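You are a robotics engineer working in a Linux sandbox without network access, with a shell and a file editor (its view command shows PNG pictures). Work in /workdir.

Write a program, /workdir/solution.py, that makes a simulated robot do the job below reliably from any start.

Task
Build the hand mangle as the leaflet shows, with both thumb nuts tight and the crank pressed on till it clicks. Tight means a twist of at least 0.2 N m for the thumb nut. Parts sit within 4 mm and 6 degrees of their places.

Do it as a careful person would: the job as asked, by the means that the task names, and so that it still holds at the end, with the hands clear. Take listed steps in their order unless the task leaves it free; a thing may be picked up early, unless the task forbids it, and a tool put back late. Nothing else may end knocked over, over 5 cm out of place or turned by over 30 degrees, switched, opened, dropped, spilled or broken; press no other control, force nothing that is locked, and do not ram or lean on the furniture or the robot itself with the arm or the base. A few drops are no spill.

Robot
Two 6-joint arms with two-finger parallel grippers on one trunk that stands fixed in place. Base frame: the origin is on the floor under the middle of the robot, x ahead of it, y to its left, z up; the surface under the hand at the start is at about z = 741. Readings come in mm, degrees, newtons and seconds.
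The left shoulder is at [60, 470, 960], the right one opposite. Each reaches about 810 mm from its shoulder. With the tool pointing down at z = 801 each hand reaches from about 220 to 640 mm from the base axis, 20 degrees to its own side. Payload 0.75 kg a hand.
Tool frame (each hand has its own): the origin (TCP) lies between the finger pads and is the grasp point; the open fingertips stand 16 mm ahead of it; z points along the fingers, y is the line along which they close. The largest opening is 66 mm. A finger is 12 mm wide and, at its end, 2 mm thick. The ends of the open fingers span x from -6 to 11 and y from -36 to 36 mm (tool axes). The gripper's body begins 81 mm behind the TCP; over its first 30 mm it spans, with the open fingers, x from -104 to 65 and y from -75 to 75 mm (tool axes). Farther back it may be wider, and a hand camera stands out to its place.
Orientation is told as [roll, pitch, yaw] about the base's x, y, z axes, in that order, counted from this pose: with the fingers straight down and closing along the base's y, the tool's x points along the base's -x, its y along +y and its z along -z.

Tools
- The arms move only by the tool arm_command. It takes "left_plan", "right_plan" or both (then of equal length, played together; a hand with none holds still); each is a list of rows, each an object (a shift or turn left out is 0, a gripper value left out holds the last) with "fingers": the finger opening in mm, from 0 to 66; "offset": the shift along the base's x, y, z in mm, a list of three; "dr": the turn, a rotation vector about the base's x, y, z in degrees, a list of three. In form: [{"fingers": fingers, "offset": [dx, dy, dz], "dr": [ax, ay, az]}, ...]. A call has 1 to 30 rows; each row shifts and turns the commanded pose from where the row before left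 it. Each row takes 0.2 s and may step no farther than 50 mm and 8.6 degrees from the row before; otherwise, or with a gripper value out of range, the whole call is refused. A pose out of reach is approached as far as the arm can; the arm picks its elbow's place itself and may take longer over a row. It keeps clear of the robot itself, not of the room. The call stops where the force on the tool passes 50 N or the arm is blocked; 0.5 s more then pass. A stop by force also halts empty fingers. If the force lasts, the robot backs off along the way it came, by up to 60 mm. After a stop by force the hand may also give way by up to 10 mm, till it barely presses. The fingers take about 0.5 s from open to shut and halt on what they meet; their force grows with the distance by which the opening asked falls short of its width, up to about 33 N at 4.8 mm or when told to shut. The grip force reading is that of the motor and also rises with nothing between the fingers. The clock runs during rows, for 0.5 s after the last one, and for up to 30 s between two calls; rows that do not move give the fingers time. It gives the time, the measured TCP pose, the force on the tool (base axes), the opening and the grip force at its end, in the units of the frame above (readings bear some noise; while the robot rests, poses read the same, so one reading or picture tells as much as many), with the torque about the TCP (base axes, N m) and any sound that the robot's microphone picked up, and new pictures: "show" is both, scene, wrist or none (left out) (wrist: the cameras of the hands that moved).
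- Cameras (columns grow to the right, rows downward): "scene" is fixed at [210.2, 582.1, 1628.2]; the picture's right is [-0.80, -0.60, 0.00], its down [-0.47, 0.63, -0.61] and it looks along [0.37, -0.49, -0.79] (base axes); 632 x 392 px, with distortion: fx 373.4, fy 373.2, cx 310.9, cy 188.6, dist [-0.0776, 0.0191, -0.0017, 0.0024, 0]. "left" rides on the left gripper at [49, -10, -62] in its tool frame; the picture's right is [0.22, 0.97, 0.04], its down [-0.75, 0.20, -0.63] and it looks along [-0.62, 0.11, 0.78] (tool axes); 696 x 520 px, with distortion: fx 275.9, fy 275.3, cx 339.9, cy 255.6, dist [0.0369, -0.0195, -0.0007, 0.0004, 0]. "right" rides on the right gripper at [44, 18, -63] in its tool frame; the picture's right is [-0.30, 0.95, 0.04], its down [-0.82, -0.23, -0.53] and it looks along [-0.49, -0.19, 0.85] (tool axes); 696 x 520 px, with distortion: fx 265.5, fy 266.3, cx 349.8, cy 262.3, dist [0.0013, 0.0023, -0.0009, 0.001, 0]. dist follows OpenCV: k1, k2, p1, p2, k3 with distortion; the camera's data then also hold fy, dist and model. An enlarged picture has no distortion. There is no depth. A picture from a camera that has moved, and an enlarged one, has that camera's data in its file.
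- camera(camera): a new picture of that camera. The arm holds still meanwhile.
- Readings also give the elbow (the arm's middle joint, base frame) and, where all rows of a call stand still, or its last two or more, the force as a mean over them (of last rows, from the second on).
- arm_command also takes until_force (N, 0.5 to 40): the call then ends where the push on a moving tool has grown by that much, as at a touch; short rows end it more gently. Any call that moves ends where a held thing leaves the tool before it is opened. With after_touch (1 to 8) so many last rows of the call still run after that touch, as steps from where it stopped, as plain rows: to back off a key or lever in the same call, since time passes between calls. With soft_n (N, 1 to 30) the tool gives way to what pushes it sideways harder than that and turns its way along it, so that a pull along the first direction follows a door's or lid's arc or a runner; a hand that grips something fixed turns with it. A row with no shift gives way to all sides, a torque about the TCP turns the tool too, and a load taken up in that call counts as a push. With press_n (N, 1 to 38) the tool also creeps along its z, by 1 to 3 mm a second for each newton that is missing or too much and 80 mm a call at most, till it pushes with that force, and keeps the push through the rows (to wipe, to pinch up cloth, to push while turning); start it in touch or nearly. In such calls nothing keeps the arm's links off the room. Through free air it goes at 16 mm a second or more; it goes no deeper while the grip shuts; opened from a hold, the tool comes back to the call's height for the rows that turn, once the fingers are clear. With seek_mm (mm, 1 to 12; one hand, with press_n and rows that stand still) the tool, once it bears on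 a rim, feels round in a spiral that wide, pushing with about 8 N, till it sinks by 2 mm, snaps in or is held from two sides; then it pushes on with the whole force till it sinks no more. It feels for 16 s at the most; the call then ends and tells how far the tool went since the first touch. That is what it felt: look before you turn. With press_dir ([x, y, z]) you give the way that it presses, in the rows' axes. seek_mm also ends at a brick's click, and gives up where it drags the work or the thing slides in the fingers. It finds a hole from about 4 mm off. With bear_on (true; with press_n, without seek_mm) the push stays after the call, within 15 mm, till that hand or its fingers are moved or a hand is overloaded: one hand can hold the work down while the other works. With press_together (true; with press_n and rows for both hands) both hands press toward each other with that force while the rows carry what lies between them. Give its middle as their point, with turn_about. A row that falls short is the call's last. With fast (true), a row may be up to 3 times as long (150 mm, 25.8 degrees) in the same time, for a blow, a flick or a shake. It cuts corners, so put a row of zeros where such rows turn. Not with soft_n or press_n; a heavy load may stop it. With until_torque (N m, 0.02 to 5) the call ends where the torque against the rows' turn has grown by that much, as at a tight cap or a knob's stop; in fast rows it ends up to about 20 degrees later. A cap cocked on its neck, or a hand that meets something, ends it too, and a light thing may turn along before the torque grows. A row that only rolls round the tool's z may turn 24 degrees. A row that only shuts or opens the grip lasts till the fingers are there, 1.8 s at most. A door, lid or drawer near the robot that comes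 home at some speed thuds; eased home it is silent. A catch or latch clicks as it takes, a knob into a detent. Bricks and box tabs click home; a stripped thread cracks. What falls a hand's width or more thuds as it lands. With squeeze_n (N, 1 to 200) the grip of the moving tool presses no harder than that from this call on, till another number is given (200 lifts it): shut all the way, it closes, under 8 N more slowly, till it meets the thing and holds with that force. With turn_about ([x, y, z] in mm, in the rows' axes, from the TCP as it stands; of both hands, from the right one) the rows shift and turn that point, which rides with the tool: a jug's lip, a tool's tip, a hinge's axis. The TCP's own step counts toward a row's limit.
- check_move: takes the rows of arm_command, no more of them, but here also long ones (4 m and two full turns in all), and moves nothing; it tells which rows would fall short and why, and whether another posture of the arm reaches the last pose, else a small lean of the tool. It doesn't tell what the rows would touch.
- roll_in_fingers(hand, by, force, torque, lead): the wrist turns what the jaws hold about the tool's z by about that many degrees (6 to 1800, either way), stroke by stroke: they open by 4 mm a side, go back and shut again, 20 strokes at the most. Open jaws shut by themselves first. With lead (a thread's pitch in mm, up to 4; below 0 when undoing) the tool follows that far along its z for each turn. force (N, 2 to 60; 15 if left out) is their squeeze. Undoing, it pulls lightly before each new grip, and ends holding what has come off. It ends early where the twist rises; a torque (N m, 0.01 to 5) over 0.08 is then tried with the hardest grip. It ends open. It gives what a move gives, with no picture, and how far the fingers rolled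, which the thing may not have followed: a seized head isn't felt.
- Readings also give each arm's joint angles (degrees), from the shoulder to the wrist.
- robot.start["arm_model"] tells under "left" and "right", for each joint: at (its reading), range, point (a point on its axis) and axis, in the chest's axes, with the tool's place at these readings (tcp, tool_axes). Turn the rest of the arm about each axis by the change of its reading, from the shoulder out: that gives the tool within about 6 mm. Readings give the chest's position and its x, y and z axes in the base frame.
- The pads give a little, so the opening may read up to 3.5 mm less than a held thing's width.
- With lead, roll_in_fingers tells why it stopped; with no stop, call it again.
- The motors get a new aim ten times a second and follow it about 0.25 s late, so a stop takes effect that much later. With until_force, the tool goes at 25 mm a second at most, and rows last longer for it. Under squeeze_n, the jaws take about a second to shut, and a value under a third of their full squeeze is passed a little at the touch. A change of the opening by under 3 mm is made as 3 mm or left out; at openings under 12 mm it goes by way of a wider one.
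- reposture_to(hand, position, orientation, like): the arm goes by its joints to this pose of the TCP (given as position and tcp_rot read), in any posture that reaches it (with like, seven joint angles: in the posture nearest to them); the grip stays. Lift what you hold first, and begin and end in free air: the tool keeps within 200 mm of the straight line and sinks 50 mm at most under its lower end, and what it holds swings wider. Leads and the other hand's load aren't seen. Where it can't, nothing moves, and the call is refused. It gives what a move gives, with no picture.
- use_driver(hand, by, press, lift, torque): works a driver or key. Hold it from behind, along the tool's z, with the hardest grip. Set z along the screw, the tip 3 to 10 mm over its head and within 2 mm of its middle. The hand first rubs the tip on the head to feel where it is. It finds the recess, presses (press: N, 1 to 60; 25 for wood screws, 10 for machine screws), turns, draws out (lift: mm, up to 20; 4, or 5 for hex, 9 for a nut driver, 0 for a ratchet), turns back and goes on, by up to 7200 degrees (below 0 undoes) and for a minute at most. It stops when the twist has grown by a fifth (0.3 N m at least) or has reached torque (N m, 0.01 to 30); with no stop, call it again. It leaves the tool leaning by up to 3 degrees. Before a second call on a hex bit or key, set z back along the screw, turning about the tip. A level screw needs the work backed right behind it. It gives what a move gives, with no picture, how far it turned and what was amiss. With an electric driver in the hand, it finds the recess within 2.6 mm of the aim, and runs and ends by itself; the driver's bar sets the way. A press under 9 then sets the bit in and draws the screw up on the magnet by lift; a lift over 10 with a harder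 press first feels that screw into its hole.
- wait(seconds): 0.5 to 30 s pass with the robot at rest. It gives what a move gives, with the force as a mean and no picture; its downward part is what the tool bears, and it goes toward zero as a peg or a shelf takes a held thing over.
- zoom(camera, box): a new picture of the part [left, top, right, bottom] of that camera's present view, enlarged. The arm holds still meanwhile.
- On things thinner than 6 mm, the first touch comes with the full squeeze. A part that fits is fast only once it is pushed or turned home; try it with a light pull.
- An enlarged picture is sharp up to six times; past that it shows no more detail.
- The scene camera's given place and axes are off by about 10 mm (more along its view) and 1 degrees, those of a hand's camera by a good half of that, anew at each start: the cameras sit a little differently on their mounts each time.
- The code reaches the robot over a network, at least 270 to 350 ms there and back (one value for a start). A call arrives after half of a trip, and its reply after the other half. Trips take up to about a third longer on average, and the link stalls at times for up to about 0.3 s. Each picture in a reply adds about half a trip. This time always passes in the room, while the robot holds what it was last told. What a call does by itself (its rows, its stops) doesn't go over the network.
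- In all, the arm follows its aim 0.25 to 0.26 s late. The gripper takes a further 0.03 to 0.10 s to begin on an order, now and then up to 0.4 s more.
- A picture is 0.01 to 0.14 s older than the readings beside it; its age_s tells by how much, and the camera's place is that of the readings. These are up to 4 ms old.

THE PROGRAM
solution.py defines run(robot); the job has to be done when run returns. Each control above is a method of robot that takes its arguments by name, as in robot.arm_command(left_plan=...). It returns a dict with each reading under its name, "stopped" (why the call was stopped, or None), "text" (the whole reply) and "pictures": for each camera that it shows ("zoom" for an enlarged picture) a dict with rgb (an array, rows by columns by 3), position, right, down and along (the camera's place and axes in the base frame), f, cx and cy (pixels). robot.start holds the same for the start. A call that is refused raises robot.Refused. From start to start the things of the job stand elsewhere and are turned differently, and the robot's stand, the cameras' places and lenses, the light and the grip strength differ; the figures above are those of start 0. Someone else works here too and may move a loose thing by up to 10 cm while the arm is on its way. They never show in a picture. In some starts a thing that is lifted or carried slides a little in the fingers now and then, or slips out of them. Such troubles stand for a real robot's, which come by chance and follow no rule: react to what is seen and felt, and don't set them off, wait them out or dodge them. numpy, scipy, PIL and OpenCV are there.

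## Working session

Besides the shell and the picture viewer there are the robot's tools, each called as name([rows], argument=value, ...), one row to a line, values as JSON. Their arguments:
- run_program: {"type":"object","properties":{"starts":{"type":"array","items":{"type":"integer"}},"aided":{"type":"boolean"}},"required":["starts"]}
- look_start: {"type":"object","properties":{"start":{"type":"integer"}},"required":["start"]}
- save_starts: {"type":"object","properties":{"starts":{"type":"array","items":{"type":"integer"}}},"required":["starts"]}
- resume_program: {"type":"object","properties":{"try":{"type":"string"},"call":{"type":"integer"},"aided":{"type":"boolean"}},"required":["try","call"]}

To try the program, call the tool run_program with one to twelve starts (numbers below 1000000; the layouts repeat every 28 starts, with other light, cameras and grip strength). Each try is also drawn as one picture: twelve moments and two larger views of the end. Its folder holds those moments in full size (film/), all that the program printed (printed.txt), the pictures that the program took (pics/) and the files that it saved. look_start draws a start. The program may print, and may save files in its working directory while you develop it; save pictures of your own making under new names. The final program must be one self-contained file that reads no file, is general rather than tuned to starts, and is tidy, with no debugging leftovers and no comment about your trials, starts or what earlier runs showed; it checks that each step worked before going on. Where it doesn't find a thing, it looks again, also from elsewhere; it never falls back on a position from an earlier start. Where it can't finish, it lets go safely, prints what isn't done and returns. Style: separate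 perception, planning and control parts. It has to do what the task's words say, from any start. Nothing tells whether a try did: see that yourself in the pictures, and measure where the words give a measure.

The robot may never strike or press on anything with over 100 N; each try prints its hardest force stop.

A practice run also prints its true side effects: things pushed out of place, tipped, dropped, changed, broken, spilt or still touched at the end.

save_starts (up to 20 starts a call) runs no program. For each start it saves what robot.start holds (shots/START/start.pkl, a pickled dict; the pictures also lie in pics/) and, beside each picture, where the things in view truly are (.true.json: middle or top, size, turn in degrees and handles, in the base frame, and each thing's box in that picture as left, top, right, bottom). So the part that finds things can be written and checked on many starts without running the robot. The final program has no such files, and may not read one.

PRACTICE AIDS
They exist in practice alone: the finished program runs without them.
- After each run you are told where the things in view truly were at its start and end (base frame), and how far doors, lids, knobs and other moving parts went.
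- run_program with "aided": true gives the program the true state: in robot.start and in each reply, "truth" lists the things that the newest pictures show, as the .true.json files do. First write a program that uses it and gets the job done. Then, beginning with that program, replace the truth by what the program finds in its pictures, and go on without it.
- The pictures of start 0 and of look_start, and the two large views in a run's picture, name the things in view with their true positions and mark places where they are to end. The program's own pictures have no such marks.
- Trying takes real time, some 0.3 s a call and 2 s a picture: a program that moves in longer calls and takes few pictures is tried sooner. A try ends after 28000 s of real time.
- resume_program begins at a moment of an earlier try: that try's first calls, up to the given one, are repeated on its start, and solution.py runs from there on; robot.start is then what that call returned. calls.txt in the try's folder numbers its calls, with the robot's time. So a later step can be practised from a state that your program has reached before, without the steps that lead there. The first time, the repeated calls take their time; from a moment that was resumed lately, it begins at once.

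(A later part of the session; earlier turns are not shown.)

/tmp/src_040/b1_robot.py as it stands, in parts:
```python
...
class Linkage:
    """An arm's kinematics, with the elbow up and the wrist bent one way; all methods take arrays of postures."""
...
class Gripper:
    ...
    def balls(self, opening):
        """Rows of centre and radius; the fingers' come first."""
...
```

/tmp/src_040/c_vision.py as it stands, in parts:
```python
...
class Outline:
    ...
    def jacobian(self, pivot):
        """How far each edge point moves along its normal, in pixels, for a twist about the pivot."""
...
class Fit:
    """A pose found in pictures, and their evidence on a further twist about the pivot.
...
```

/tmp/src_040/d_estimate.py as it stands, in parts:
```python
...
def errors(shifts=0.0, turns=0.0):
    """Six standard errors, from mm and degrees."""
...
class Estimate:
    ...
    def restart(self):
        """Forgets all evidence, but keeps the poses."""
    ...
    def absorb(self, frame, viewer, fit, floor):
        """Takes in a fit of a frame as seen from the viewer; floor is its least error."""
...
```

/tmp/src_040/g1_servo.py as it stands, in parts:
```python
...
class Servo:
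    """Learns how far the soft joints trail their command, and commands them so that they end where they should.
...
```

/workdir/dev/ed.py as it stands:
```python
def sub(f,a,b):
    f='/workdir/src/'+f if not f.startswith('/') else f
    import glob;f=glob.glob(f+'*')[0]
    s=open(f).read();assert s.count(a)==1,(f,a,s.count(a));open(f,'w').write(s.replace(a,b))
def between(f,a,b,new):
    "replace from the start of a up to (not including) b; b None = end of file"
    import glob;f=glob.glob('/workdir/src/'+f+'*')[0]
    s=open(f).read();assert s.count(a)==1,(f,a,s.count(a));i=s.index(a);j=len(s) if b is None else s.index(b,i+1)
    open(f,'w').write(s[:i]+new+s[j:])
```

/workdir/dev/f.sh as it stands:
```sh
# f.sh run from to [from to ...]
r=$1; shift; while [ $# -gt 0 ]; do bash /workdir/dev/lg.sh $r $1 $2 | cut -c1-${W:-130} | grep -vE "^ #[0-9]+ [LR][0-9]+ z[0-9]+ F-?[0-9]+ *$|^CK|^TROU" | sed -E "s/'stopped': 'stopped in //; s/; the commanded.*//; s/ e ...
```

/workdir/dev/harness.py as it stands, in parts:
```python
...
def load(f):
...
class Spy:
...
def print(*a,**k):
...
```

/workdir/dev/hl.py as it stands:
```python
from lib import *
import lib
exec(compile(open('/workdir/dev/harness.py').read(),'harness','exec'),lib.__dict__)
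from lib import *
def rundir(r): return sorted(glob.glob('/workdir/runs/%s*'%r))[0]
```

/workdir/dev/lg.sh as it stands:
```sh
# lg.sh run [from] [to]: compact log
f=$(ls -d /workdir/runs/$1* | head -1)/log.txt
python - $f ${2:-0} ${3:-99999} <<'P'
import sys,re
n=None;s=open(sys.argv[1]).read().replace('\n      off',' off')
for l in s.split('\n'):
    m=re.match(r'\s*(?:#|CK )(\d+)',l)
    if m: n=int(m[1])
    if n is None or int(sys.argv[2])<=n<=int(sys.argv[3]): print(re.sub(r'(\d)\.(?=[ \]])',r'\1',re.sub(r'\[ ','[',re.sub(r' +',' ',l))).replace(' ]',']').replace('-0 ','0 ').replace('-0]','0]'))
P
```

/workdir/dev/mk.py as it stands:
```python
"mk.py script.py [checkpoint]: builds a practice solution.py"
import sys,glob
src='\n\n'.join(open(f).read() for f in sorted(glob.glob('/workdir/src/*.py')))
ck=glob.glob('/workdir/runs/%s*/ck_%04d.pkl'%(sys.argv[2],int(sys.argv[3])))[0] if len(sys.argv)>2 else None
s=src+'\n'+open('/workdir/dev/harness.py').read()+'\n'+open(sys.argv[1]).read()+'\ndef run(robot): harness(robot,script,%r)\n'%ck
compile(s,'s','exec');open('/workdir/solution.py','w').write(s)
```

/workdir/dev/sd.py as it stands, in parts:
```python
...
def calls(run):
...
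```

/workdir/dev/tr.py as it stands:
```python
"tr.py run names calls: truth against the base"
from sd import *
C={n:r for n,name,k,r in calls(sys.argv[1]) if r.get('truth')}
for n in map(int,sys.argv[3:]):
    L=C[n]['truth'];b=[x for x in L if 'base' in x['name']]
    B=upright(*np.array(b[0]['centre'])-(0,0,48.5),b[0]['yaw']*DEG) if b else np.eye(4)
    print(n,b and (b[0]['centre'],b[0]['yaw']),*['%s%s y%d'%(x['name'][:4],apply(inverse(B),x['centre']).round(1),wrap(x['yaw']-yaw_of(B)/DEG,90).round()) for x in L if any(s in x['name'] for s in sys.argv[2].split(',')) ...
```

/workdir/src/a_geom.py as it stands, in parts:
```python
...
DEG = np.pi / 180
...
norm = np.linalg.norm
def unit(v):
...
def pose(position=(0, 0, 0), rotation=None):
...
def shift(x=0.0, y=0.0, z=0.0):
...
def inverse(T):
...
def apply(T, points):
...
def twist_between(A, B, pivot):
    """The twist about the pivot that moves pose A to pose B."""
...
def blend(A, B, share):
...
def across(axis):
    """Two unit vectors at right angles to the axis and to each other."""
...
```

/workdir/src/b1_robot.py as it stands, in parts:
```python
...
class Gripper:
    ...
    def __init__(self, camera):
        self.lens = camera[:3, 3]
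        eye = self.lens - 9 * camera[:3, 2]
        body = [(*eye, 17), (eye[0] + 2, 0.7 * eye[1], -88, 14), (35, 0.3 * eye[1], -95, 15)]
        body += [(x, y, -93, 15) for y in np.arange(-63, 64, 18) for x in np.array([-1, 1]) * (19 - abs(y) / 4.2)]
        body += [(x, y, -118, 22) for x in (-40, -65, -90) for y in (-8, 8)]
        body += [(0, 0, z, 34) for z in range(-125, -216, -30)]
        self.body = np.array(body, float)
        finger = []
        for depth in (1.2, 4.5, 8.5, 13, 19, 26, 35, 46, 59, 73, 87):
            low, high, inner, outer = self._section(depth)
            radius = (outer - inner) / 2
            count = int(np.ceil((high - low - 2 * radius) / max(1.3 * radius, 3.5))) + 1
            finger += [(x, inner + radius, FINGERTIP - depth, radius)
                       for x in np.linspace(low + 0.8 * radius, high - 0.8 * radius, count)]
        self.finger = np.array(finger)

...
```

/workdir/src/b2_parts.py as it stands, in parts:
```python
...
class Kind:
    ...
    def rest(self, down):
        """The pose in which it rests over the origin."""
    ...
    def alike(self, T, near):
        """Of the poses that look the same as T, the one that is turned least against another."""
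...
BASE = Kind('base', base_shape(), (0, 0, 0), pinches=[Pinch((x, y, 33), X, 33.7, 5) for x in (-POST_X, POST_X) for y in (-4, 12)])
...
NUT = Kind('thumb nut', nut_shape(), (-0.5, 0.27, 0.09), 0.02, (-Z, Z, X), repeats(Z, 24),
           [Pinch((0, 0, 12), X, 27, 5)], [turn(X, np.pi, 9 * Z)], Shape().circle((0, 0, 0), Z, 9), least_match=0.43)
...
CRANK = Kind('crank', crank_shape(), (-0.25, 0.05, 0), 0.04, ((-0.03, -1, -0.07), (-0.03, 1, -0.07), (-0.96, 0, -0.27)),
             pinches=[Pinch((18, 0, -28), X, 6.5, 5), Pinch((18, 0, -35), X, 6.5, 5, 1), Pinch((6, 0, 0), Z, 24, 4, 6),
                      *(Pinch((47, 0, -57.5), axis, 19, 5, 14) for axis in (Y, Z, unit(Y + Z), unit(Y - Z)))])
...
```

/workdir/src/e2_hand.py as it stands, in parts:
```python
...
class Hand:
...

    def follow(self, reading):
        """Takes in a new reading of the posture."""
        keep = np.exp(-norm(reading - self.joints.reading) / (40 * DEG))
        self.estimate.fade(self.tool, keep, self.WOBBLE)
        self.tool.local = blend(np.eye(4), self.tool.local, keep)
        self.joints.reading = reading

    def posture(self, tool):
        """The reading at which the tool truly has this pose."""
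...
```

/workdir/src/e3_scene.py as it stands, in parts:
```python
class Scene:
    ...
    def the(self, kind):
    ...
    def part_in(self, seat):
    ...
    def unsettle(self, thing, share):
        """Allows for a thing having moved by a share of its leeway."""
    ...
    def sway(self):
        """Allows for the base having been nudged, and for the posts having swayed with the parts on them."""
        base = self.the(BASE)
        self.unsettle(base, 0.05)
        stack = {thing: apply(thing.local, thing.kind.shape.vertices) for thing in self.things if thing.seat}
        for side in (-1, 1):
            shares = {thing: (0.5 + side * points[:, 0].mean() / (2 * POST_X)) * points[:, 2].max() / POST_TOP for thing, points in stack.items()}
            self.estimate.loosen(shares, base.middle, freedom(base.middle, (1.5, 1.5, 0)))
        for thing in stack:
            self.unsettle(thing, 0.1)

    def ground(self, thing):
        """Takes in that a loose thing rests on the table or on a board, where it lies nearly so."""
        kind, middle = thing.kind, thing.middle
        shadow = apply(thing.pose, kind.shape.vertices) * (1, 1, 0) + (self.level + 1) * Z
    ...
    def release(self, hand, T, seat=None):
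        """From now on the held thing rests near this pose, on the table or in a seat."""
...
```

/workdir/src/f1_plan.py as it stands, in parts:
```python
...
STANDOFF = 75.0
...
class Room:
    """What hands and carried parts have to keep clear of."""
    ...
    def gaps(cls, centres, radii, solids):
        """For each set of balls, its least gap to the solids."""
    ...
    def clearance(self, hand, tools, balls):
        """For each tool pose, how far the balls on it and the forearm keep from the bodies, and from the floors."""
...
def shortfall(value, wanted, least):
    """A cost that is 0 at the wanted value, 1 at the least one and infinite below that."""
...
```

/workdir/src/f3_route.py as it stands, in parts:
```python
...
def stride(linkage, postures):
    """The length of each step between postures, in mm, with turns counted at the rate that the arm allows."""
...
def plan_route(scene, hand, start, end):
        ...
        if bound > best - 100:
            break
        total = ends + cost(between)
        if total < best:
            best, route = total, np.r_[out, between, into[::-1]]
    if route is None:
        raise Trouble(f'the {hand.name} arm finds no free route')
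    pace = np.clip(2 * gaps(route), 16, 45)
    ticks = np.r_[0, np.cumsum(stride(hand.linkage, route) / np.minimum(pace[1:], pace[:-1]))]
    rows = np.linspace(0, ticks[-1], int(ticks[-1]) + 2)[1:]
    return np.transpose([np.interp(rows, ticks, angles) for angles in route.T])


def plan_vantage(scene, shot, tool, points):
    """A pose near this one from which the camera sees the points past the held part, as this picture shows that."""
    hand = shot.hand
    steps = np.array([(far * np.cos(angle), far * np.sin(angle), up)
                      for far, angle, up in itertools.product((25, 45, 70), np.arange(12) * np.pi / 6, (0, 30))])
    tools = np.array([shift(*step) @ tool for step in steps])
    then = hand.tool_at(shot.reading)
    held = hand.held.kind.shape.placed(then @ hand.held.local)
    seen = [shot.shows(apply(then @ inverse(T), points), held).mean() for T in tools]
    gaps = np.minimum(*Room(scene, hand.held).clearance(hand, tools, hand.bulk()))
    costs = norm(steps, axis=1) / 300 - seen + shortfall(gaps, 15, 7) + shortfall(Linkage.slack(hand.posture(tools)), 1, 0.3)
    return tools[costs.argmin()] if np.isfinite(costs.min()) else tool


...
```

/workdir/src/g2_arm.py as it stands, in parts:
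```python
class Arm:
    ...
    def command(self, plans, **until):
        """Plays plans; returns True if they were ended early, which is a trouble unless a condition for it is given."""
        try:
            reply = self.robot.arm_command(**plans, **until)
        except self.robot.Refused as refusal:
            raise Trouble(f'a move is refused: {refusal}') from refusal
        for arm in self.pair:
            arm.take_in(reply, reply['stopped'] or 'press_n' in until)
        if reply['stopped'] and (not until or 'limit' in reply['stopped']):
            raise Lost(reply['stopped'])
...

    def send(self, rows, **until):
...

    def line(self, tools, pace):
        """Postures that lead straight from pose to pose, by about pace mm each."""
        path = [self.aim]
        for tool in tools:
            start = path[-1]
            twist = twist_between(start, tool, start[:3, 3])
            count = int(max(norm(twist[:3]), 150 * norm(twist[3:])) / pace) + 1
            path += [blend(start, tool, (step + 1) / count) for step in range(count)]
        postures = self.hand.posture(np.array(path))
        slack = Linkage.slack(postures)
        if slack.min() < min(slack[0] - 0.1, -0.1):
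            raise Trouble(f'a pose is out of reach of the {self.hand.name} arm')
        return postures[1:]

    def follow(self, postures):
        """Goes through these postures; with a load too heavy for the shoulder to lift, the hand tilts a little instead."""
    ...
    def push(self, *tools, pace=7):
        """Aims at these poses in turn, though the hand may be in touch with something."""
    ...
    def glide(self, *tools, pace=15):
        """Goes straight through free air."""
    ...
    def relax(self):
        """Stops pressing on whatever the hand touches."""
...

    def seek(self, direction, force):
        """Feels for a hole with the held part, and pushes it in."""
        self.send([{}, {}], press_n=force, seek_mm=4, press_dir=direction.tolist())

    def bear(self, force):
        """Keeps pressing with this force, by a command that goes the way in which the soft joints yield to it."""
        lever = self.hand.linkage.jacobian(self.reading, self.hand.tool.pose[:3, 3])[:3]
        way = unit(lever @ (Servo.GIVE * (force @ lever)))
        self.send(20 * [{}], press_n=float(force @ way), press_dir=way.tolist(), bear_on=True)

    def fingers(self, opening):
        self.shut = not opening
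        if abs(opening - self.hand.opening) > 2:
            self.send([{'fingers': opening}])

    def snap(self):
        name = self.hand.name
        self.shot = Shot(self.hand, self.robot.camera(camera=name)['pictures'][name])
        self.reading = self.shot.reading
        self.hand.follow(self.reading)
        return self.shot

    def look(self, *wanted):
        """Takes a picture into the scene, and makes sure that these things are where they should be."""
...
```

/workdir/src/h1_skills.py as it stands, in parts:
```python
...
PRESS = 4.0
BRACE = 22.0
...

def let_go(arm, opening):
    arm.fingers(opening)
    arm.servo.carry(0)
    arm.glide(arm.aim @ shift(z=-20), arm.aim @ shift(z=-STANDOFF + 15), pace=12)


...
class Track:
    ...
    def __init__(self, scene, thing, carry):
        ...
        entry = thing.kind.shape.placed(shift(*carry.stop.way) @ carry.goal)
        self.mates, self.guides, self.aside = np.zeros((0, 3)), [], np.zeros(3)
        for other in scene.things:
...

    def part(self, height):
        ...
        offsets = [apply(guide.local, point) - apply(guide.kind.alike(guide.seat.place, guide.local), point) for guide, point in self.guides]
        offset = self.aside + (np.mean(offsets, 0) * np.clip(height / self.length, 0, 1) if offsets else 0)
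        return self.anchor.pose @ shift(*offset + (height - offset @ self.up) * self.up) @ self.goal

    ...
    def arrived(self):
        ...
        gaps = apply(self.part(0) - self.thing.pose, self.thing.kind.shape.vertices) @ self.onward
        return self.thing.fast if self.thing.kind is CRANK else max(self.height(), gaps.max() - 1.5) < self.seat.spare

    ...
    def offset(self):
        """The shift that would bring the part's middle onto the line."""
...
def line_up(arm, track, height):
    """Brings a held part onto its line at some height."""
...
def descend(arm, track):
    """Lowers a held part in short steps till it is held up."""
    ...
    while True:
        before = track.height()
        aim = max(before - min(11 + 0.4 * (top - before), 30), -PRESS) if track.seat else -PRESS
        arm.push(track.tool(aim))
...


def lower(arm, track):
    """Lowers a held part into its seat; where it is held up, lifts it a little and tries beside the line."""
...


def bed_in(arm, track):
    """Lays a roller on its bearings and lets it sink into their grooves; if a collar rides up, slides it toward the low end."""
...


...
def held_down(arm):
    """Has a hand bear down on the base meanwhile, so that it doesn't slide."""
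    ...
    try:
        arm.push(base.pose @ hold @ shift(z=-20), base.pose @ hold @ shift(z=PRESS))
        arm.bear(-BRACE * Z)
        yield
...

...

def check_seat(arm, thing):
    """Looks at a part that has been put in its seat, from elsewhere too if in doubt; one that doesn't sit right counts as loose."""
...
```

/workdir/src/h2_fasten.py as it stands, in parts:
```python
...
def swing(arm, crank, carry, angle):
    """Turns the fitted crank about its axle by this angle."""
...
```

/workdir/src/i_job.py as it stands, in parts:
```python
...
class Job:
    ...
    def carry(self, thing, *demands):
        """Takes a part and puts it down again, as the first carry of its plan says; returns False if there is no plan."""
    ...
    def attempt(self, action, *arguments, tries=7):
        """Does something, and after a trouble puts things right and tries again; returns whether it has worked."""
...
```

```bash
cd /workdir/dev; cp -r ../src ../src_bak_c$(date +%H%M); cat > /tmp/e1.py <<'EOF'
from ed import *
sub('g2','''        except self.robot.Refused as refusal:
            raise''','''        except self.robot.Refused as refusal:
            for arm in self.pair:
                arm.servo.restart(arm.reading)
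            raise''')
between('g2','    def line(self','    def follow','''    def line(self, tools, pace):
        """Postures that lead straight from pose to pose, by about pace mm each, as far as the arm reaches."""
        path = [self.aim]
        for tool in tools:
            start = path[-1]
            twist = twist_between(start, tool, start[:3, 3])
            count = int(max(norm(twist[:3]), 150 * norm(twist[3:])) / pace) + 1
            path += [blend(start, tool, (step + 1) / count) for step in range(count)]
        postures = self.hand.posture(np.array(path))
        slack = Linkage.slack(postures)
        for first in np.flatnonzero(slack < min(slack[0] - 0.1, -0.1))[:1]:
            postures[first:] = postures[first - 1]
        return postures[1:]

''')
between('g2','    def seek(self','    def fingers','''    def seek(self, direction, force):
        """Feels for a hole with the held part, and pushes it in."""
        self.send([{}, {}], press_n=force, seek_mm=4, press_dir=direction.tolist())

    def bear(self, force):
        """Keeps pressing with this force, by a command that goes the way in which the soft joints yield to it; returns that way."""
        lever = self.hand.linkage.jacobian(self.reading, self.hand.tool.pose[:3, 3])[:3]
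        way = unit(lever @ (Servo.GIVE * (force @ lever)))
        self.send(20 * [{}], press_n=float(force @ way), press_dir=way.tolist(), bear_on=True)
        return way

    def back_off(self, way):
        """Ends a press, which has left the command at an unknown depth this way beyond the touch."""
        touch = self.hand.tool.pose
        for _ in range(8):
            self.push(shift(*-9 * way) @ self.aim)
            if (touch - self.hand.tool.pose)[:3, 3] @ way > 5:
                break
        self.servo.restart(self.reading)

''')
sub('h1','''def let_go(arm, opening):
    arm.fingers(opening)
    arm.servo.carry(0)
    arm.glide(arm.aim @ shift(z=-20), arm.aim @ shift(z=-STANDOFF + 15), pace=12)''','''def let_go(arm, opening, retreat=STANDOFF - 15):
    arm.fingers(opening)
    arm.servo.carry(0)
    arm.glide(arm.aim @ shift(z=-20), arm.aim @ shift(z=-retreat), pace=12)''')
sub('h1','''        return self.thing.fast if self.thing.kind is CRANK else max(self.height(), gaps.max() - 1.5) < self.seat.spare''',
'''        home = max(self.height(), gaps.max() - 1.5) < self.seat.spare and norm(self.offset()) < 6
        return self.thing.fast if self.thing.kind is CRANK else home''')
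sub('h1','min(11 + 0.4 * (top - before), 30)','min(11 + 0.4 * (top - before), 20)')
between('h1','def lower(arm','def bed_in','''def rub(arm, track):
    """Slides a part that is held up round a widening spiral, pressing lightly; returns whether it sinks."""
    height, widest = track.height(), min(2 + track.thing.kind.shape.radius / 8, 9)
    u, v = across(track.onward)
    for radius in np.arange(2.5, widest + 1, 2.0):
        angles = np.linspace(0, 2 * np.pi, 13)
        arm.push(*(shift(*radius * (np.cos(angle) * u + np.sin(angle) * v)) @ track.tool(height - PRESS) for angle in angles))
        arm.look(track.thing)
        if track.arrived() or track.height() < height - 2:
            return True
    return False


def lower(arm, track):
    """Lowers a held part into its seat; where it is held up, rubs it about, or else lifts it and lines it up anew."""
    height = track.length
    for _ in range(3):
        line_up(arm, track, height + 4)
        for _ in range(4):
            descend(arm, track)
            arm.look(track.thing)
            if track.arrived():
                return
            if not rub(arm, track):
                break
        height = min(track.height() + 3, track.length)


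''')
sub('h1','''        self.mates, self.guides, self.aside = np.zeros((0, 3)), [], np.zeros(3)''','''        self.mates, self.guides = np.zeros((0, 3)), []''')
sub('h1','''offset = self.aside + (np.mean(offsets, 0) * np.clip(height / self.length, 0, 1) if offsets else 0)''','''offset = np.mean(offsets or [np.zeros(3)], 0) * np.clip(height / self.length, 0, 1)''')
between('h1','''    try:
        arm.push(base.pose @ hold @ shift(z=-20)''','def check_seat','''    arm.push(base.pose @ hold @ shift(z=-20), base.pose @ hold @ shift(z=-3))
    way = arm.bear(-BRACE * Z)
    try:
        yield
    finally:
        arm.back_off(way)
        let_go(arm, 13)
        arm.scene.unsettle(base, 0.3)
        arm.look(base)


def press_on(arm, track):
    """Pushes the crank onto its axle, harder each time, till it clicks."""
    base, arm.clicked = arm.scene.the(BASE), False
    with held_down(arm.other):
        for force in (18, 24, 30, 34):
            arm.scene.unsettle(base, 0.2)
            arm.look(track.thing, base)
            line_up(arm, track, track.length + 4)
            descend(arm, track)
            if not arm.clicked:
                arm.seek(track.onward, force)
            if arm.clicked:
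                track.thing.fast = True
                break
            arm.back_off(track.onward)


def leave(arm, track, opening):
    """Lets go of a held part at the end of its line, and draws back out of the way in which a crank may swing."""
    arm.scene.release(arm.hand, track.rest(), track.seat)
    arm.relax()
    let_go(arm, *((opening + 6, 110) if track.thing.fast else (opening,)))


''')
sub('b1','''        body += [(x, y, -118, 22)''','''        body += [(0, y, -90, 15) for y in (-18, 0, 18)]
        body += [(x, y, -118, 22)''')
sub('e3','''        for thing in stack:
            self.unsettle(thing, 0.1)
''','''        for thing in stack:
            self.unsettle(thing, 0.1)
            if thing.kind not in (NUT, CRANK):
                place = base.pose @ thing.kind.alike(thing.seat.place, thing.local)
                self.estimate.absorb(thing, base, Fit(place, thing.middle, np.diag(errors(6, 6) ** -2)), errors())
''')
sub('e3','''and for the posts having swayed with the parts on them."""''','''and for the posts having swayed about their places with the parts on them."""''')
sub('f3','shortfall(Linkage.slack(hand.posture(tools)), 1, 0.3)','shortfall(Linkage.slack(hand.posture(tools)), 1.5, 0.8)')
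sub('f3','''    ticks = np.r_[0, np.cumsum(stride(hand.linkage, route) / np.minimum(pace[1:], pace[:-1]))]
''','''    times = stride(hand.linkage, route) / np.minimum(pace[1:], pace[:-1])
    ticks = np.r_[0, np.cumsum(np.maximum(times, np.abs(np.diff(route[:, 2])) / (0.14 * (route[1:, 2] - 10 * DEG))))]
''')
EOF
PYTHONPATH=. python /tmp/e1.py; python - <<'EOF'
import pickle
f=open('/workdir/runs/042_start8/calls.pkl','rb')
try:
    while 1:
        n,name,k,r=pickle.load(f)
        if n in(1214,1224,1233,1234) and name=='arm_command': print(n,r['text'][:700].replace('\n',' | '),'\n',{a:b for a,b in r.items() if not a.startswith(('left','right','chest','truth','text','pic'))},'\n')
except EOFError: pass
EOF
```

```text
1214 time_s: 2149.5 | left_position: [348.8, 32.0, 757.3] | left_tcp_rot: [-24.1, -14.3, 24.8] | left_ft_force: [-4.4, 7.5, 25.9] | left_mean force: [-5.35, 7.28, 26.1] | left_still pressing with: 18.5 | left_torque: [0.04, 0.17, 0.01] | left_gripper_width: 0.0 | left_grasp_force: 25.2 | left_joint angles: [60.8, 39.2, 0.0, 98.2, -34.0, 20.1, 112.3] | left_elbow: [175.2, 264.3, 1155.0] | right_position: [374.8, -269.2, 846.0] | right_tcp_rot: [-6.8, -53.6, -4.0] | right_ft_force: [0.7, -1.1, 0.1] | right_mean force: [-3.26, -13.09, 1.46] | right_torque: [0.01, 0.11, 0.12] | right_gripper_width: 6.7 | right_grasp_force: 31.8 | right_joint angles: [56.3, 16.9, 0.0, 135.5, -89.0, 48.8, 139.9] | right_elbow: [140.0, -350.0, 1230.3] | right 
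 {'stopped': 'stopped in row 2 (right hand): it sank and bears again, or is held from two sides; the commanded pose is now the measured one', 'time_s': 2149.5, 'the right tool went since the first touch': [0.4, 5.4, 0.5], 'stops so far': '1, the hardest at 50 N', 'stopped in row 2 (right hand)': 'it sank and bears again, or is held from two sides; the commanded pose is now the measured one'} 

1224 time_s: 2179.0 | left_position: [349.1, 32.2, 757.2] | left_tcp_rot: [-24.4, -14.2, 25.0] | left_ft_force: [-3.7, 6.0, 25.7] | left_mean force: [-5.09, 6.75, 26.51] | left_still pressing with: 18.5 | left_torque: [0.11, 0.19, 0.01] | left_gripper_width: 0.0 | left_grasp_force: 24.9 | left_joint angles: [60.7, 39.2, 0.0, 98.4, -34.4, 19.8, 112.9] | left_elbow: [175.2, 264.3, 1155.0] | right_position: [368.4, -266.2, 846.1] | right_tcp_rot: [-6.1, -55.9, -5.3] | right_ft_force: [0.8, -11.9, 4.4] | right_mean force: [-2.28, -14.08, 0.89] | right_torque: [-0.37, 0.19, 0.1] | right_gripper_width: 6.7 | right_grasp_force: 31.7 | right_joint angles: [58.6, 18.0, 0.0, 135.9, -89.7, 51.8, 143.9] | right_elbow: [138.1, -343.0, 1227.0] | rig 
 {'stopped': None, 'time_s': 2179.0, 'the right tool went since the first touch': [-4.5, 4.6, -0.3], 'stops so far': '1, the hardest at 50 N'} 

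1233 time_s: 2196.8 | left_position: [350.4, 32.4, 757.2] | left_tcp_rot: [-24.7, -14.2, 25.3] | left_ft_force: [-4.9, 7.0, 25.8] | left_mean force: [-5.53, 7.6, 28.18] | left_still pressing with: 18.5 | left_torque: [-0.06, 0.12, -0.06] | left_gripper_width: 0.0 | left_grasp_force: 24.9 | left_joint angles: [60.6, 39.1, 0.0, 98.6, -35.0, 19.5, 113.6] | left_elbow: [175.9, 265.1, 1154.9] | right_position: [375.9, -253.9, 848.5] | right_tcp_rot: [0.3, -56.2, -8.2] | right_ft_force: [-0.5, -1.0, -0.5] | right_mean force: [-3.69, -15.62, 2.34] | right_torque: [0.07, 0.12, 0.3] | right_gripper_width: 6.9 | right_grasp_force: 31.8 | right_joint angles: [57.6, 17.6, 0.0, 135.6, -94.3, 49.2, 147.4] | right_elbow: [139.1, -345.0, 1227.9] | rig 
 {'stopped': 'stopped in row 2 (right hand): it sank and bears again, or is held from two sides; the commanded pose is now the measured one', 'time_s': 2196.8, 'the right tool went since the first touch': [4.0, 2.5, 0.4], 'heard': 'snap', 'stops so far': '1, the hardest at 50 N', 'stopped in row 2 (right hand)': 'it sank and bears again, or is held from two sides; the commanded pose is now the measured one'} 

1234 time_s: 2198.1 | left_position: [352.4, 27.8, 760.0] | left_tcp_rot: [-25.9, -13.9, 25.4] | left_ft_force: [1.4, -2.6, 18.6] | left_mean force: [0.16, 0.38, 20.41] | left_torque: [0.0, 0.03, 0.15] | left_gripper_width: 11.1 | left_grasp_force: 0.0 | left_joint angles: [60.5, 39.1, 0.0, 98.3, -35.2, 18.5, 113.8] | left_elbow: [175.9, 265.1, 1154.9] | right_position: [375.8, -253.8, 848.5] | right_tcp_rot: [0.1, -56.2, -7.9] | right_ft_force: [-1.0, -0.2, 0.3] | right_mean force: [-0.97, -1.38, 0.4] | right_torque: [-0.02, -0.07, 0.19] | right_gripper_width: 6.9 | right_grasp_force: 32.0 | right_joint angles: [57.6, 17.6, 0.0, 135.6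, -94.4, 49.2, 147.3] | right_elbow: [139.1, -345.0, 1227.9] | left joints allow a turn about the to 
 {'stopped': None, 'time_s': 2198.1, 'stops so far': '1, the hardest at 50 N'} 
```

```bash
cd /workdir/dev; cat > /tmp/e2.py <<'EOF'
from ed import *
between('g2','    def seek(self','    def bear','''    def seek(self, direction, force):
        """Feels for a hole with the held part and pushes it in, also where it has been in the hole from the start."""
        press = {'press_n': force, 'press_dir': direction.tolist()}
        if not self.send(2 * [{}], seek_mm=4, **press):
            self.send(10 * [{}], **press)
            self.ease(direction)

''')
between('g2','    def back_off','    def fingers','''    def ease(self, way):
        """Ends a press that goes this way by a stop on force, which sets the command back to where the hand is."""
        self.send(10 * [{'offset': (1.5 * way).tolist()}], until_force=0.5)

''')
sub('h1','''        arm.back_off(way)
''','''        arm.ease(way)
''')
sub('h1','''            arm.back_off(track.onward)
''','')
EOF
PYTHONPATH=. python /tmp/e2.py; grep ^CK ../runs/042_start8/log.txt | tr '\n' ' '; echo; grep ^CK ../runs/041_start7/log.txt | tr '\n' ' '; echo; grep ^CK ../runs/042_start6/log.txt | tr '\n' ' '; cat x3.py
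cat > x4.py <<'EOF'
Spy.most=3
STEPS=int(os.environ.get('N',NSTEPS))
def script(job):
    n=0
    for step in job.steps:
        if all(job.scene.part_in(s) for s in step): continue
        for seat in step: job.attempt(job.fill,seat)
        n+=1
        if n>=STEPS: break
EOF
cat > mk4.sh <<'EOF'
# mk4.sh run call nsteps
sed "s/NSTEPS/$3/" /workdir/dev/x4.py > /tmp/x4_.py; python /workdir/dev/mk.py /tmp/x4_.py $1 $2
EOF
```

```text
CK 0 survey CK 36 make_room CK 36 nut CK 52 nut CK 69 shelf CK 108 pan CK 162 pan CK 207 pan CK 254 survey CK 291 pan CK 318 post CK 365 post CK 401 beech CK 433 beech CK 449 beech CK 478 long CK 505 red CK 538 red CK 604 red CK 611 red CK 647 short CK 674 black CK 707 black CK 735 spring CK 765 spring CK 793 bar CK 841 bar CK 846 survey CK 867 bar CK 902 washer CK 936 washer CK 971 nut CK 995 nut CK 1023 tighten CK 1120 tighten CK 1187 crank CK 1239 hang CK 1286 hang CK 1297 shelf CK 1325 end 
CK 0 survey CK 36 make_room CK 36 beech CK 52 nut CK 69 nut CK 87 shelf CK 127 pan CK 151 post CK 191 post CK 218 beech CK 253 beech CK 271 beech CK 304 long CK 331 long CK 342 red CK 360 red CK 390 red CK 446 short CK 469 black CK 486 black CK 534 black CK 568 spring CK 584 spring CK 612 spring CK 642 bar CK 701 bar CK 737 washer CK 754 washer CK 783 washer CK 809 nut CK 838 nut CK 865 tighten CK 916 tighten CK 975 tighten CK 1095 crank CK 1097 survey CK 1134 crank CK 1192 crank CK 1195 end 
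CK 0 survey CK 36 make_room CK 36 nut CK 75 pan CK 105 post CK 155 post CK 184 beech CK 200 beech CK 231 beech CK 237 survey CK 280 beech CK 310 long CK 336 red CK 354 red CK 383 red CK 412 short CK 438 black CK 455 black CK 483 black CK 512 spring CK 529 spring CK 559 spring CK 587 bar CK 625 washer CK 633 washer CK 648 washer CK 663 washer CK 688 washer CK 714 nut CK 739 nut CK 766 tighten CK 834 tighten CK 915 crank CK 931 crank CK 980 survey CK 982 survey CK 1019 hang CK 1046 shelf CK 1074 end Spy.most=4
def script(job):
    job.lost=False
    for a in job.arms.values():
        if min(norm(t.middle-a.hand.tool.pose[:3,3]) for t in job.scene.things if t.kind is NUT)<30: let_go(a,45)
    job.steps=job.steps[-2:]
    for step in job.steps:
        job.attempt(job.fill,step[0])
        if step[0].kind is CRANK: job.attempt(job.hang,step[0],tries=2)
    job.stand_clear()
```

```bash
cd /workdir/dev; bash mk4.sh 042_start8 108 2
```

```text
(no output)
```

resume_program(try="042_start8", call=108, aided=true)

```text
start 8: the program ran to its end; ended at 435 s after 105 calls; force stops 0; side effects: mangle drip is still touched; picture: runs/043_start8/film.png
truly, at the start (base frame, mm): mangle base middle [482.0, -149.0, 779.0], turned -108.0 degrees; drip pan middle [589.0, 72.0, 747.0], turned 170.0 degrees; feed shelf middle [396.0, 74.0, 744.0], turned -45.0 degrees; top bar middle [517.0, 152.0, 744.0], turned 173.0 degrees; long axle roller middle [557.0, 296.0, 759.0], turned 80.0 degrees; short axle roller middle [543.0, 222.0, 759.0], turned 80.0 degrees; square post middle [552.0, -390.0, 834.0], turned 70.0 degrees; beech bearing middle [455.0, -344.0, 753.0], turned 96.0 degrees; red bearing middle [434.0, -420.0, 759.0], turned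 -112.0 degrees; black bearing middle [214.0, -464.0, 748.0], turned 158.0 degrees; pressure spring middle [348.0, -483.0, 751.0], turned -5.0 degrees; thick washer middle [314.0, -442.0, 747.0], turned -116.0 degrees; square post middle [529.0, -451.0, 834.0], turned 70.0 degrees; beech bearing middle [522.0, -612.0, 751.0], turned 132.0 degrees; red bearing middle [606.0, -148.0, 753.0], turned -36.0 degrees; black bearing middle [322.0, -609.0, 742.0], turned 159.0 degrees
truly, at the end (base frame, mm): mangle base middle [370.0, -98.0, 779.0], turned -96.0 degrees; drip pan middle [663.0, 360.0, 766.0], turned -180.0 degrees; feed shelf middle [498.0, 399.0, 738.0], turned -15.0 degrees; top bar middle [517.0, 152.0, 744.0], turned 173.0 degrees; long axle roller middle [557.0, 296.0, 759.0], turned 80.0 degrees; short axle roller middle [543.0, 222.0, 759.0], turned 80.0 degrees; square post middle [552.0, -390.0, 834.0], turned 70.0 degrees; beech bearing middle [455.0, -344.0, 753.0], turned 96.0 degrees; red bearing middle [434.0, -420.0, 759.0], turned -112.0 degrees; black bearing middle [214.0, -464.0, 748.0], turned 158.0 degrees; pressure spring middle [348.0, -483.0, 751.0], turned -5.0 degrees; thick washer middle [314.0, -442.0, 747.0], turned -116.0 degrees; square post middle [529.0, -451.0, 834.0], turned 70.0 degrees; beech bearing middle [522.0, -612.0, 751.0], turned 132.0 degrees; red bearing middle [606.0, -148.0, 753.0], turned -36.0 degrees; black bearing middle [322.0, -609.0, 742.0], turned 159.0 degrees
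T 165 the drip pan doesn't go into its place put
T 208 the drip pan doesn't go into its place put
T 213 the drip pan doesn't go into its place put
SystemError('enough') [('harness', 3261), ('script', 3275), ('attempt', 3086), ('print', 3235)] if Spy.one.troubles>=Spy.most: raise SystemError('enough')
["a drip pan isn't in its place", "a square post isn't in its place", "a square post isn't in its place"]
calls 213 time 435.3 cpu 21 MB 172
```

```bash
cd /workdir/dev; W=130 bash f.sh 043_start8 108 150 | cut -c1-130; python tr.py 043_start8 pan,base 127 129 131 133 135 137
```

```text
PICK pan left pinch (74.3, 0, 12) skew [0 -12] lean 0/0 from [590.4 71.6 736.4] to [373.2 -88.5 743.6] seat t251
 #110 L1 z820 F-4 w19.9 
 #112 pan 70>75/438 d1.6,0.8 | bar 84/433 d2.0,0.8
 #113 L4 z786 F2 off 0.7,1.2,-0.4
 #114 pan 76>78/409 | bar 79/477
 #115 L5 z759 F4 off 0.9,0.0,1.1
 #116 L1 z759 F2 w2.1 
 #117 L4 z789 F-6 off 0.2,-0.2,-2.6
 #118 pan* 89/357 d4.2,2.7 | bar 81/465
PUT pan left pinch (74.3, 0, 12) skew [0 0] lean 11/2 from [590.5 73.3 785.8] to [373.2 -88.5 743.6] seat t264
 #120 base 72/359 | pan* 89/358
 #122 base 77/396 | pan* 90/358
 #124 base 77>76/475 | pan* 89/362
 #125 L6 z766 F2 offR -0.9,0.0,-2.3
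 #126 base 79/457 | pan* 87/360
 miss 1.3 h 1.1 -0.9,0.5,0.0
 #127 L2 z764 F10 off 1.8,-0.3,8.9
 #128 base 80/456 | pan* 86/360
 arrived False h 4.5 [-0.2 1.7 4.5 0.2 0.1 -0.3]
 #129 L13 z764 F-1 off 2.2,1.4,4.3
 #130 base 80/456 | pan* 88/357
 arrived False h 4.4 [0.2 1.7 4.4 0.1 0.1 -0.5]
 #131 L13 z764 F0 off 3.6,2.0,4.2 r0.7
 #132 base 81/459 d1.2,0.1 | pan* 87/362
 arrived False h 4.0 [0.9 2.3 4 0.6 0.3 -0.6]
 #133 L13 z764 F-1 off 1.4,-2.1,4.5
 #134 base 77/466 d1.0,0.0 | pan* 87/359
 arrived False h 5.3 [7.2 1.6 5.3 0.5 -0.5 -0.3]
 #135 L13 z764 F-1 off 0.7,-1.1,4.6
 #136 base 80/469 | pan* 86/359
 arrived False h 5.1 [8.9 1.3 5.2 0.6 -0.3 -0.4]
 #137 L6 z768 F2 offR -1.9,0.7,-0.0
 #138 base 75/458 | pan* 88/357
 miss 2.4 h 3.6 -1.8,1.2,0.0
 #139 L5 z768 F1 offR 1.8,-1.7,0.0
 #140 base 79/464 | pan* 88/360
 miss 2.6 h 3.7 2.0,-1.4,0.0
 #141 L5 z767 F1 offR 0.9,0.8,-1.3
 #142 base 77/466 | pan* 86/359
 miss 1.6 h 1.7 0.8,1.3,0.0
 #143 L2 z764 F9 off 1.5,-0.2,8.6
 #144 base 80/458 | pan* 88/359
 arrived False h 4.8 [-0.3 1.3 4.8 0.3 -0.2 -0.4]
 #145 L13 z765 F-3 off 0.5,-1.7,5.5
 #146 base 79/463 | pan* 87/357
 arrived False h 6.2 [3.6 1.2 6.2 0.1 -0.5 0.1]
 #147 L13 z764 F-1 off 1.6,-0.3,4.2
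 #148 base 79/462 | pan* 87/357
 arrived False h 5.3 [4.1 1.3 5.3 0.5 -0.4 -0.6]
 #149 L13 z764 F0 off 4.6,2.6,4.3
 #150 base 52/464 d1.7,0.1 | pan* 87/357
 arrived False h 5.0 [3.2 2.7 5.1 0.7 0 -0.7]

127 ([366.0, -89.0, 779.0], -96.0) mang[ 0.   0.  48.5] y0 drip[ 1.4  6.2 24.5] y0
129 ([366.0, -89.0, 779.0], -96.0) mang[ 0.   0.  48.5] y0 drip[ 1.3  7.2 25.5] y0
131 ([368.0, -91.0, 779.0], -97.0) mang[ 0.   0.  48.5] y0 drip[ 1.3  6.2 24.5] y0
133 ([367.0, -91.0, 779.0], -96.0) mang[ 0.   0.  48.5] y0 drip[ 8.3  6.9 25.5] y0
135 ([367.0, -91.0, 779.0], -96.0) mang[ 0.   0.  48.5] y0 drip[10.3  7.1 25.5] y0
137 ([367.0, -91.0, 779.0], -96.0) mang[ 0.   0.  48.5] y0 drip[ 0.7  3.1 29.5] y0
```

```bash
cd /workdir/dev; cat > /tmp/q.py <<'EOF'
from hl import *
for n in (128,136):
    S,shot,w=load('/workdir/runs/043_start8/look_%04d.pkl'%n)
    h=shot.hand;t=h.held;B=inverse(S.the(BASE).pose)
    print(apply(inverse(t.local),np.array([[-2.5,0,16],[9,0,16]])), (inverse(t.local))[:3,:3].round(2).tolist())
    print('tips in base',apply(B@h.tool.pose,np.array([[-2.5,0,16],[9,0,16]])))
    print(Room(S,t).clearance(h,h.tool.pose[None],h.gripper.balls(h.opening)))
EOF
PYTHONPATH=. python /tmp/q.py; python lk.py 043 -2 8:128 >/dev/null
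```

```text
Traceback (most recent call last):
  File "/tmp/q.py", line 1, in <module>
    from hl import *
  File "/workdir/dev/hl.py", line 1, in <module>
    from lib import *
  File "/workdir/dev/lib.py", line 6, in <module>
    _load()
    ~~~~~^^
  File "/workdir/dev/lib.py", line 5, in _load
    exec(compile(open(f).read(),f,'exec'),globals())
    ~~~~^^^^^^^^^^^^^^^^^^^^^^^^^^^^^^^^^^^^^^^^^^^^
  File "/workdir/src/a_geom.py", line 8, in <module>
    import cv2
ModuleNotFoundError: No module named 'cv2'
```

View /workdir/m.png

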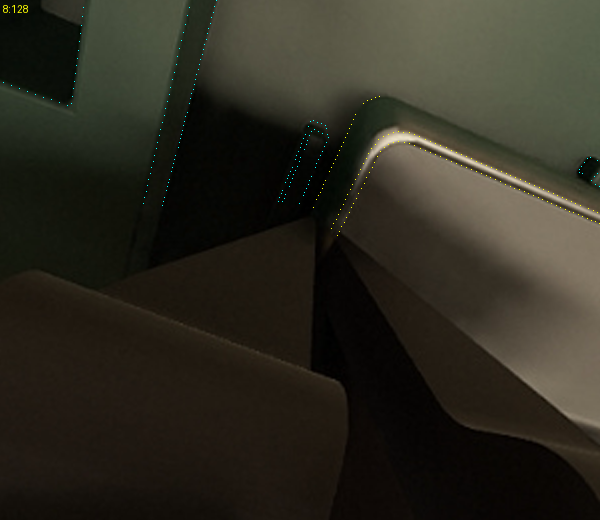

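```bash
cd /workdir/dev; cat > py.sh <<'EOF'
#!/bin/bash
cd /workdir/dev; PYTHONPATH=.:$PYTHONPATH exec python "$@"
EOF
chmod +x py.sh; ./py.sh /tmp/q.py; W=130 bash f.sh 042_start8 291 318 | tail -22;  python tr.py 042_start8 pan 310 312 316 318; W=130 bash f.sh 042_start3 0 200 | grep -A28 "PUT pan.*seat" | tail -22
```

```text
[[72.9  7.3  1.6]
 [72.9 -4.2  1.3]] [[0.0, -1.0, -0.04], [-1.0, -0.01, 0.02], [-0.02, 0.04, -1.0]]
tips in base [[-73.1   0.7  18.3]
 [-73.1  12.2  18.2]]
(array([1.]), array([18.2]))
[[72.7  7.1  1.5]
 [72.8 -4.4  1.2]] [[0.01, -1.0, -0.04], [-1.0, -0.01, 0.02], [-0.02, 0.04, -1.0]]
tips in base [[-63.4   0.6  18.6]
 [-63.5  12.1  18.4]]
(array([6.7]), array([18.4]))
PUT pan left pinch (74.3, 0, 12) skew [0 0] lean 8/4 from [687.7 379.2 765] to [375.5 -92.1 742.9] seat t532
 #302 pan* 83/344
 #304 base 81/459 | pan* 88/347
 #306 base 75/501 | pan* 87/346
 #307 L6 z770 F2 offR 0.3,1.5,-0.8
 #308 base 80/471 | pan* 88/345
 miss 2.2 h 2.4 0.9,2.0,0.0
 #309 L5 z769 F1 offR -1.0,1.9,-2.2
 #310 base 82/472 | pan* 88/345
 miss 3.1 h 0.6 -1.3,2.5,0.0
 #311 L5 z771 F2 offR -1.0,0.2,-1.1
 #312 base 81/472 | pan* 88/345
 miss 1.1 h 1.9 -0.9,0.5,0.0
 #313 L2 z764 F6 off 0.9,-0.8,4.8
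 #314 base 76/490 | pan* 88/346
 arrived True h 0.4 [0.5 1.1 0.4 0.1 -0.2 0]
 arrived True h 0.4 [0.5 1.1 0.4 0.1 -0.2 0]
 #316 L1 z768 F-5 w13.2 
 #317 L6 z826 F-4 off 1.8,-0.2,0.9
 #318 base 82/589 | pan 88/329 d1.6,0.9
 seated [1.2 0.6 0.2 0.1 0.9 -0.1]

310 ([368.0, -92.0, 779.0], -97.0) drip[-2.6  4.7 29.5] y0
312 ([368.0, -92.0, 779.0], -97.0) drip[-0.6  5.  30.5] y0
316 ([368.0, -92.0, 779.0], -97.0) drip[ 1.3  6.2 22.5] y0
318 ([368.0, -92.0, 779.0], -97.0) drip[ 1.3  6.2 22.5] y0
 #125 R5 z786 F2 offR 1.9,-1.4,0.4
 #126 base 85/405 | pan* 81/592
 miss 2.8 h 4.3 2.4,-1.1,0.0
 #127 R5 z786 F1 offR 0.3,-0.8,0.1
 #128 base 82/418 | pan* 81/590
 miss 0.9 h 4.2 0.5,-0.6,0.0
 #129 R2 z782 F6 off 1.9,2.0,6.9
 #130 base 84/419 | pan* 81/590
 arrived False h 5.1 [-2.2 2.1 5.1 0.4 0.2 0]
 #131 R6 z784 F1 offR 1.4,-0.6,-2.2
 #132 base 82/408 | pan* 81/591
 miss 2.1 h 2.2 1.5,-0.8,0.0
 #133 R5 z784 F1 offR -0.8,-1.1,-2.0
 #134 base 82/453 | pan* 81/592
 miss 1.3 h 2.1 -0.7,-1.1,0.0
 #135 R2 z779 F3 off 1.0,1.9,5.4
 #136 base 81/423 | pan* 82/584 d0.1,1.5
 arrived True h 1.5 [-1.7 1.3 1.5 0.3 -1.2 0]
 arrived True h 1.5 [-1.7 1.3 1.5 0.3 -1.2 0]
 #138 R1 z786 F-3 w61.2 
 #139 R6 z841 F-4 off 0.8,1.2,0.9
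 #140 base 83/476 | pan 73/560 d1.0,1.1
```

```bash
cd /workdir; sed -n '/^class Pinch/,/^STOCK/p' src/b2_parts.py
```

```text
class Pinch:
    """A way to hold a part: the fingers close along the axis, their tips some depth beyond the point and maybe aside of it."""
    point: tuple
    axis: np.ndarray
    width: float
    depth: float
    cost: float = 0.0
    aside: float = 0.0


@dataclass(eq=False)
class Kind:
    """What is known of a kind of thing.

    colour is its brightness, red against green, and blue against green: logarithms, with the base's paint as zero.
    downs are the directions that can point down as it rests, the usual one first.
    likenesses are the turns after which it looks nearly the same, and mark is a piece that tells them apart.
    notches are points at which a pad could wedge, and waist lies between the two hands as it is handed over.
    least_match is how well its edges have to match a picture for it to count as seen.
    """
    name: str
    shape: Shape
    colour: tuple = None
    mass: float = 0.0
    downs: tuple = (-Z,)
    symmetries: tuple = (np.eye(4),)
    pinches: tuple = ()
    likenesses: tuple = ()
    mark: Shape = None
    notches: tuple = ()
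    waist: tuple = None
    least_match: float = 0.5

    def shown_by(self, fit):
        return fit.match > self.least_match

    def rest(self, down):
        """The pose in which it rests over the origin."""
        T = pose(rotation=Rotation.align_vectors([-Z], [unit(down)])[0].as_matrix())
        points = apply(T, self.shape.vertices)
        return shift(*-(points.min(0) + points.max(0))[:2] / 2, -points[:, 2].min()) @ T

    def span(self, down):
        """The turn after which it looks the same, resting that way."""
        return 2 * np.pi / sum(angle_between(S[:3, :3] @ down, down) < 0.01 for S in self.symmetries)

    @cached_property
    def axle(self):
        """The axis about which it is round, or zeros."""
        return unit(rotation_vector(self.symmetries[1])) if len(self.symmetries) >= 24 else np.zeros(3)

    def alike(self, T, near):
        """Of the poses that look the same as T, the one that is turned least against another."""
        return max((T @ S for S in self.symmetries), key=lambda option: (option[:3, :3] * near[:3, :3]).sum())

    @cached_property
    def grips(self):
        """A pinch for each family of grips, and the tool's pose in the part's frame by family and symmetry."""
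        pinches, poses = [], []
        for pinch, side, angle in itertools.product(self.pinches, (1, -1), np.arange(0, 360, 7.5) * DEG):
            u, v = across(pinch.axis)
            ahead = np.cos(angle) * u + np.sin(angle) * v
            axes = np.c_[np.cross(side * pinch.axis, ahead), side * pinch.axis, ahead]
            grip = pose(pinch.point, axes) @ shift(pinch.aside - PAD_MIDDLE, 0, pinch.depth - FINGERTIP)
            if any(abs(apply(inverse(grip), notch)[0] - PAD_MIDDLE) < 4 and apply(inverse(grip), notch)[2] < FINGERTIP + 2 for notch in self.notches):
                continue
            if not poses or np.abs(np.array(poses) - grip).max((2, 3)).min() > 1e-3:
                pinches.append(pinch)
                poses.append(np.array(self.symmetries) @ grip)
        return pinches, np.array(poses)


def repeats(axis, count, flip=None, height=0.0):
    """The symmetries of a thing that repeats round an axis, and may also be turned over about another at some height."""
    turns = [turn(axis, 2 * np.pi * k / count) for k in range(count)]
    return turns if flip is None else turns + [T @ turn(flip, np.pi, height * Z) for T in turns]


def bearing_kind(name, height, grooves, colour):
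    pinches = [Pinch((0, y, height - 10), X, 30, 4, cost) for y, cost in ((-28, 0.1), (-36, 0.1), (-14, 0.1))]
    pinches += [Pinch((0, -38, height - 7), X, 30, 2, 1), Pinch((0, 7, height - 10), X, 30, 4, 2),
                Pinch((0, -14, 10), X, 30, 4, 1), Pinch((0, -14, height / 2), Z, height, 6, 2)]
    middle, rolls = np.array([0, -14, height / 2]), range(0, 360 // len(grooves), 90 if abs(height - 30) < 5 else 180)
    likenesses = [turn(Y, roll * DEG, middle) @ turn(Z, yaw, middle) for roll in rolls for yaw in (0, np.pi)][1:] + [turn(Z, np.pi)]
    mark = Shape()
    for y in (AXLE_Y - POST_Y - GROOVE, AXLE_Y - POST_Y + GROOVE):
        mark.path([(-13, y, grooves[-1]), (13, y, grooves[-1])])
    return Kind(name, bearing_shape(height, grooves), colour, 0.001 * height, (-Z, Z, X, -X, Y, -Y),
                repeats(Z, 1, Y if len(grooves) == 2 else None, height / 2), pinches, likenesses, mark,
                [(0, AXLE_Y - POST_Y, z) for z in grooves], (0, -14, height - 10))


TABLE = Kind('table', table_shape())
LEAFLET = Kind('leaflet', leaflet_shape())
LEFT_BOARD = Kind('left board', left_board_shape(), symmetries=repeats(Z, 2))
RIGHT_BOARD = Kind('right board', right_board_shape())
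BOARDS = (RIGHT_BOARD, LEFT_BOARD)
FLOORS = (TABLE, *BOARDS)
FIXTURES = (LEAFLET, *FLOORS)
BASE = Kind('base', base_shape(), (0, 0, 0), pinches=[Pinch((x, y, 33), X, 33.7, 5) for x in (-POST_X, POST_X) for y in (-4, 12)])
FLAT = (BASE, *FIXTURES)
PAN = Kind('drip pan', pan_shape(), (-0.15, 0.29, 0.02), 0.05, (-Z, Z, Y), repeats(Z, 2),
           [Pinch((0, 0, 14), Y, 56, 4), Pinch((74.3, 0, 12), X, 2, 4, 2.5)])
POST = Kind('square post', post_shape(), (-0.2, 0.38, -0.14), 0.1, (-Z, X), repeats(Z, 4),
            [Pinch((0, 0, z), X, 14, 8, cost) for z, cost in ((160, 0.5), (130, 0.2), (100, 0))] + [Pinch((0, 0, 110), X, 14, 3, 2)],
            waist=(0, 0, 130))
BEECH = bearing_kind('beech bearing', 33, (33,), (0.05, 0.46, -0.27))
RED = bearing_kind('red bearing', 44, (0, 44), (-0.55, 1.02, -0.07))
BLACK = bearing_kind('black bearing', 23, (0,), (-0.55, 0.27, 0.08))
LONG_ROLLER = Kind('long axle roller', roller_shape(162), (0.5, 0.28, 0), 0.53, (-Z,), repeats(X, 24),
                   [Pinch((x, 0, 0), Y, 44, 10, abs(x) / 8) for x in (-15, 0, 15)],
                   [turn(Z, np.pi)], Shape().rod((138, 0, 0), (161, 0, 0), 6, ends=(0, 1)))
SHORT_ROLLER = Kind('short axle roller', roller_shape(134), (0.5, 0.28, 0), 0.5, (-Z,), repeats(X, 24, Z),
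                    [Pinch((x, 0, 0), Y, 44, 10, x / 8) for x in (0, 15)])
ROLLERS = (LONG_ROLLER, SHORT_ROLLER)
SPRING = Kind('pressure spring', spring_shape(), (-0.17, 0.3, 0.06), 0.02, (-Z, X), repeats(Z, 24, X, 14),
              [Pinch((0, 0, 14), X, 28, 7)], least_match=0.38)
BAR = Kind('top bar', bar_shape(), (-0.15, -0.02, -0.01), 0.1, (-Z, Y), repeats(Z, 2, X, 7),
           [Pinch((x, 0, 7), Y, 28, 3, (x / 40) ** 2) for x in (0, 25, 50, 75)])
WASHER = Kind('washer', washer_shape(), (0.3, 0.42, -0.75), 0.01, (-Z,), repeats(Z, 24, X, 2),
              [Pinch((0, 0, 2), X, 26, 4), *(Pinch((0, 0, 2), X, 26, 1.5, 1 + abs(aside) / 4, aside) for aside in (0, -4.5, 4.5))])
NUT = Kind('thumb nut', nut_shape(), (-0.5, 0.27, 0.09), 0.02, (-Z, Z, X), repeats(Z, 24),
           [Pinch((0, 0, 12), X, 27, 5)], [turn(X, np.pi, 9 * Z)], Shape().circle((0, 0, 0), Z, 9), least_match=0.43)
SHELF = Kind('feed shelf', shelf_shape(), (0.3, 0.41, -0.23), 0.06, (-Z, Y), repeats(Z, 2, X, 7.5),
             [Pinch((x, 0, 8), Y, 48, 2, abs(x) / 40) for x in (-50, -25, 0, 25, 50)])
CRANK = Kind('crank', crank_shape(), (-0.25, 0.05, 0), 0.04, ((-0.03, -1, -0.07), (-0.03, 1, -0.07), (-0.96, 0, -0.27)),
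             pinches=[Pinch((18, 0, -28), X, 6.5, 5), Pinch((18, 0, -35), X, 6.5, 5, 1), Pinch((6, 0, 0), Z, 24, 4, 6),
                      *(Pinch((47, 0, -57.5), axis, 19, 5, 14) for axis in (Y, Z, unit(Y + Z), unit(Y - Z)))])
STOCK = [LEAFLET, *BOARDS, POST, POST, LONG_ROLLER, SHORT_ROLLER, BAR, PAN, SHELF, *2 * [RED, BEECH, BLACK, WASHER, NUT, SPRING], CRANK]
```

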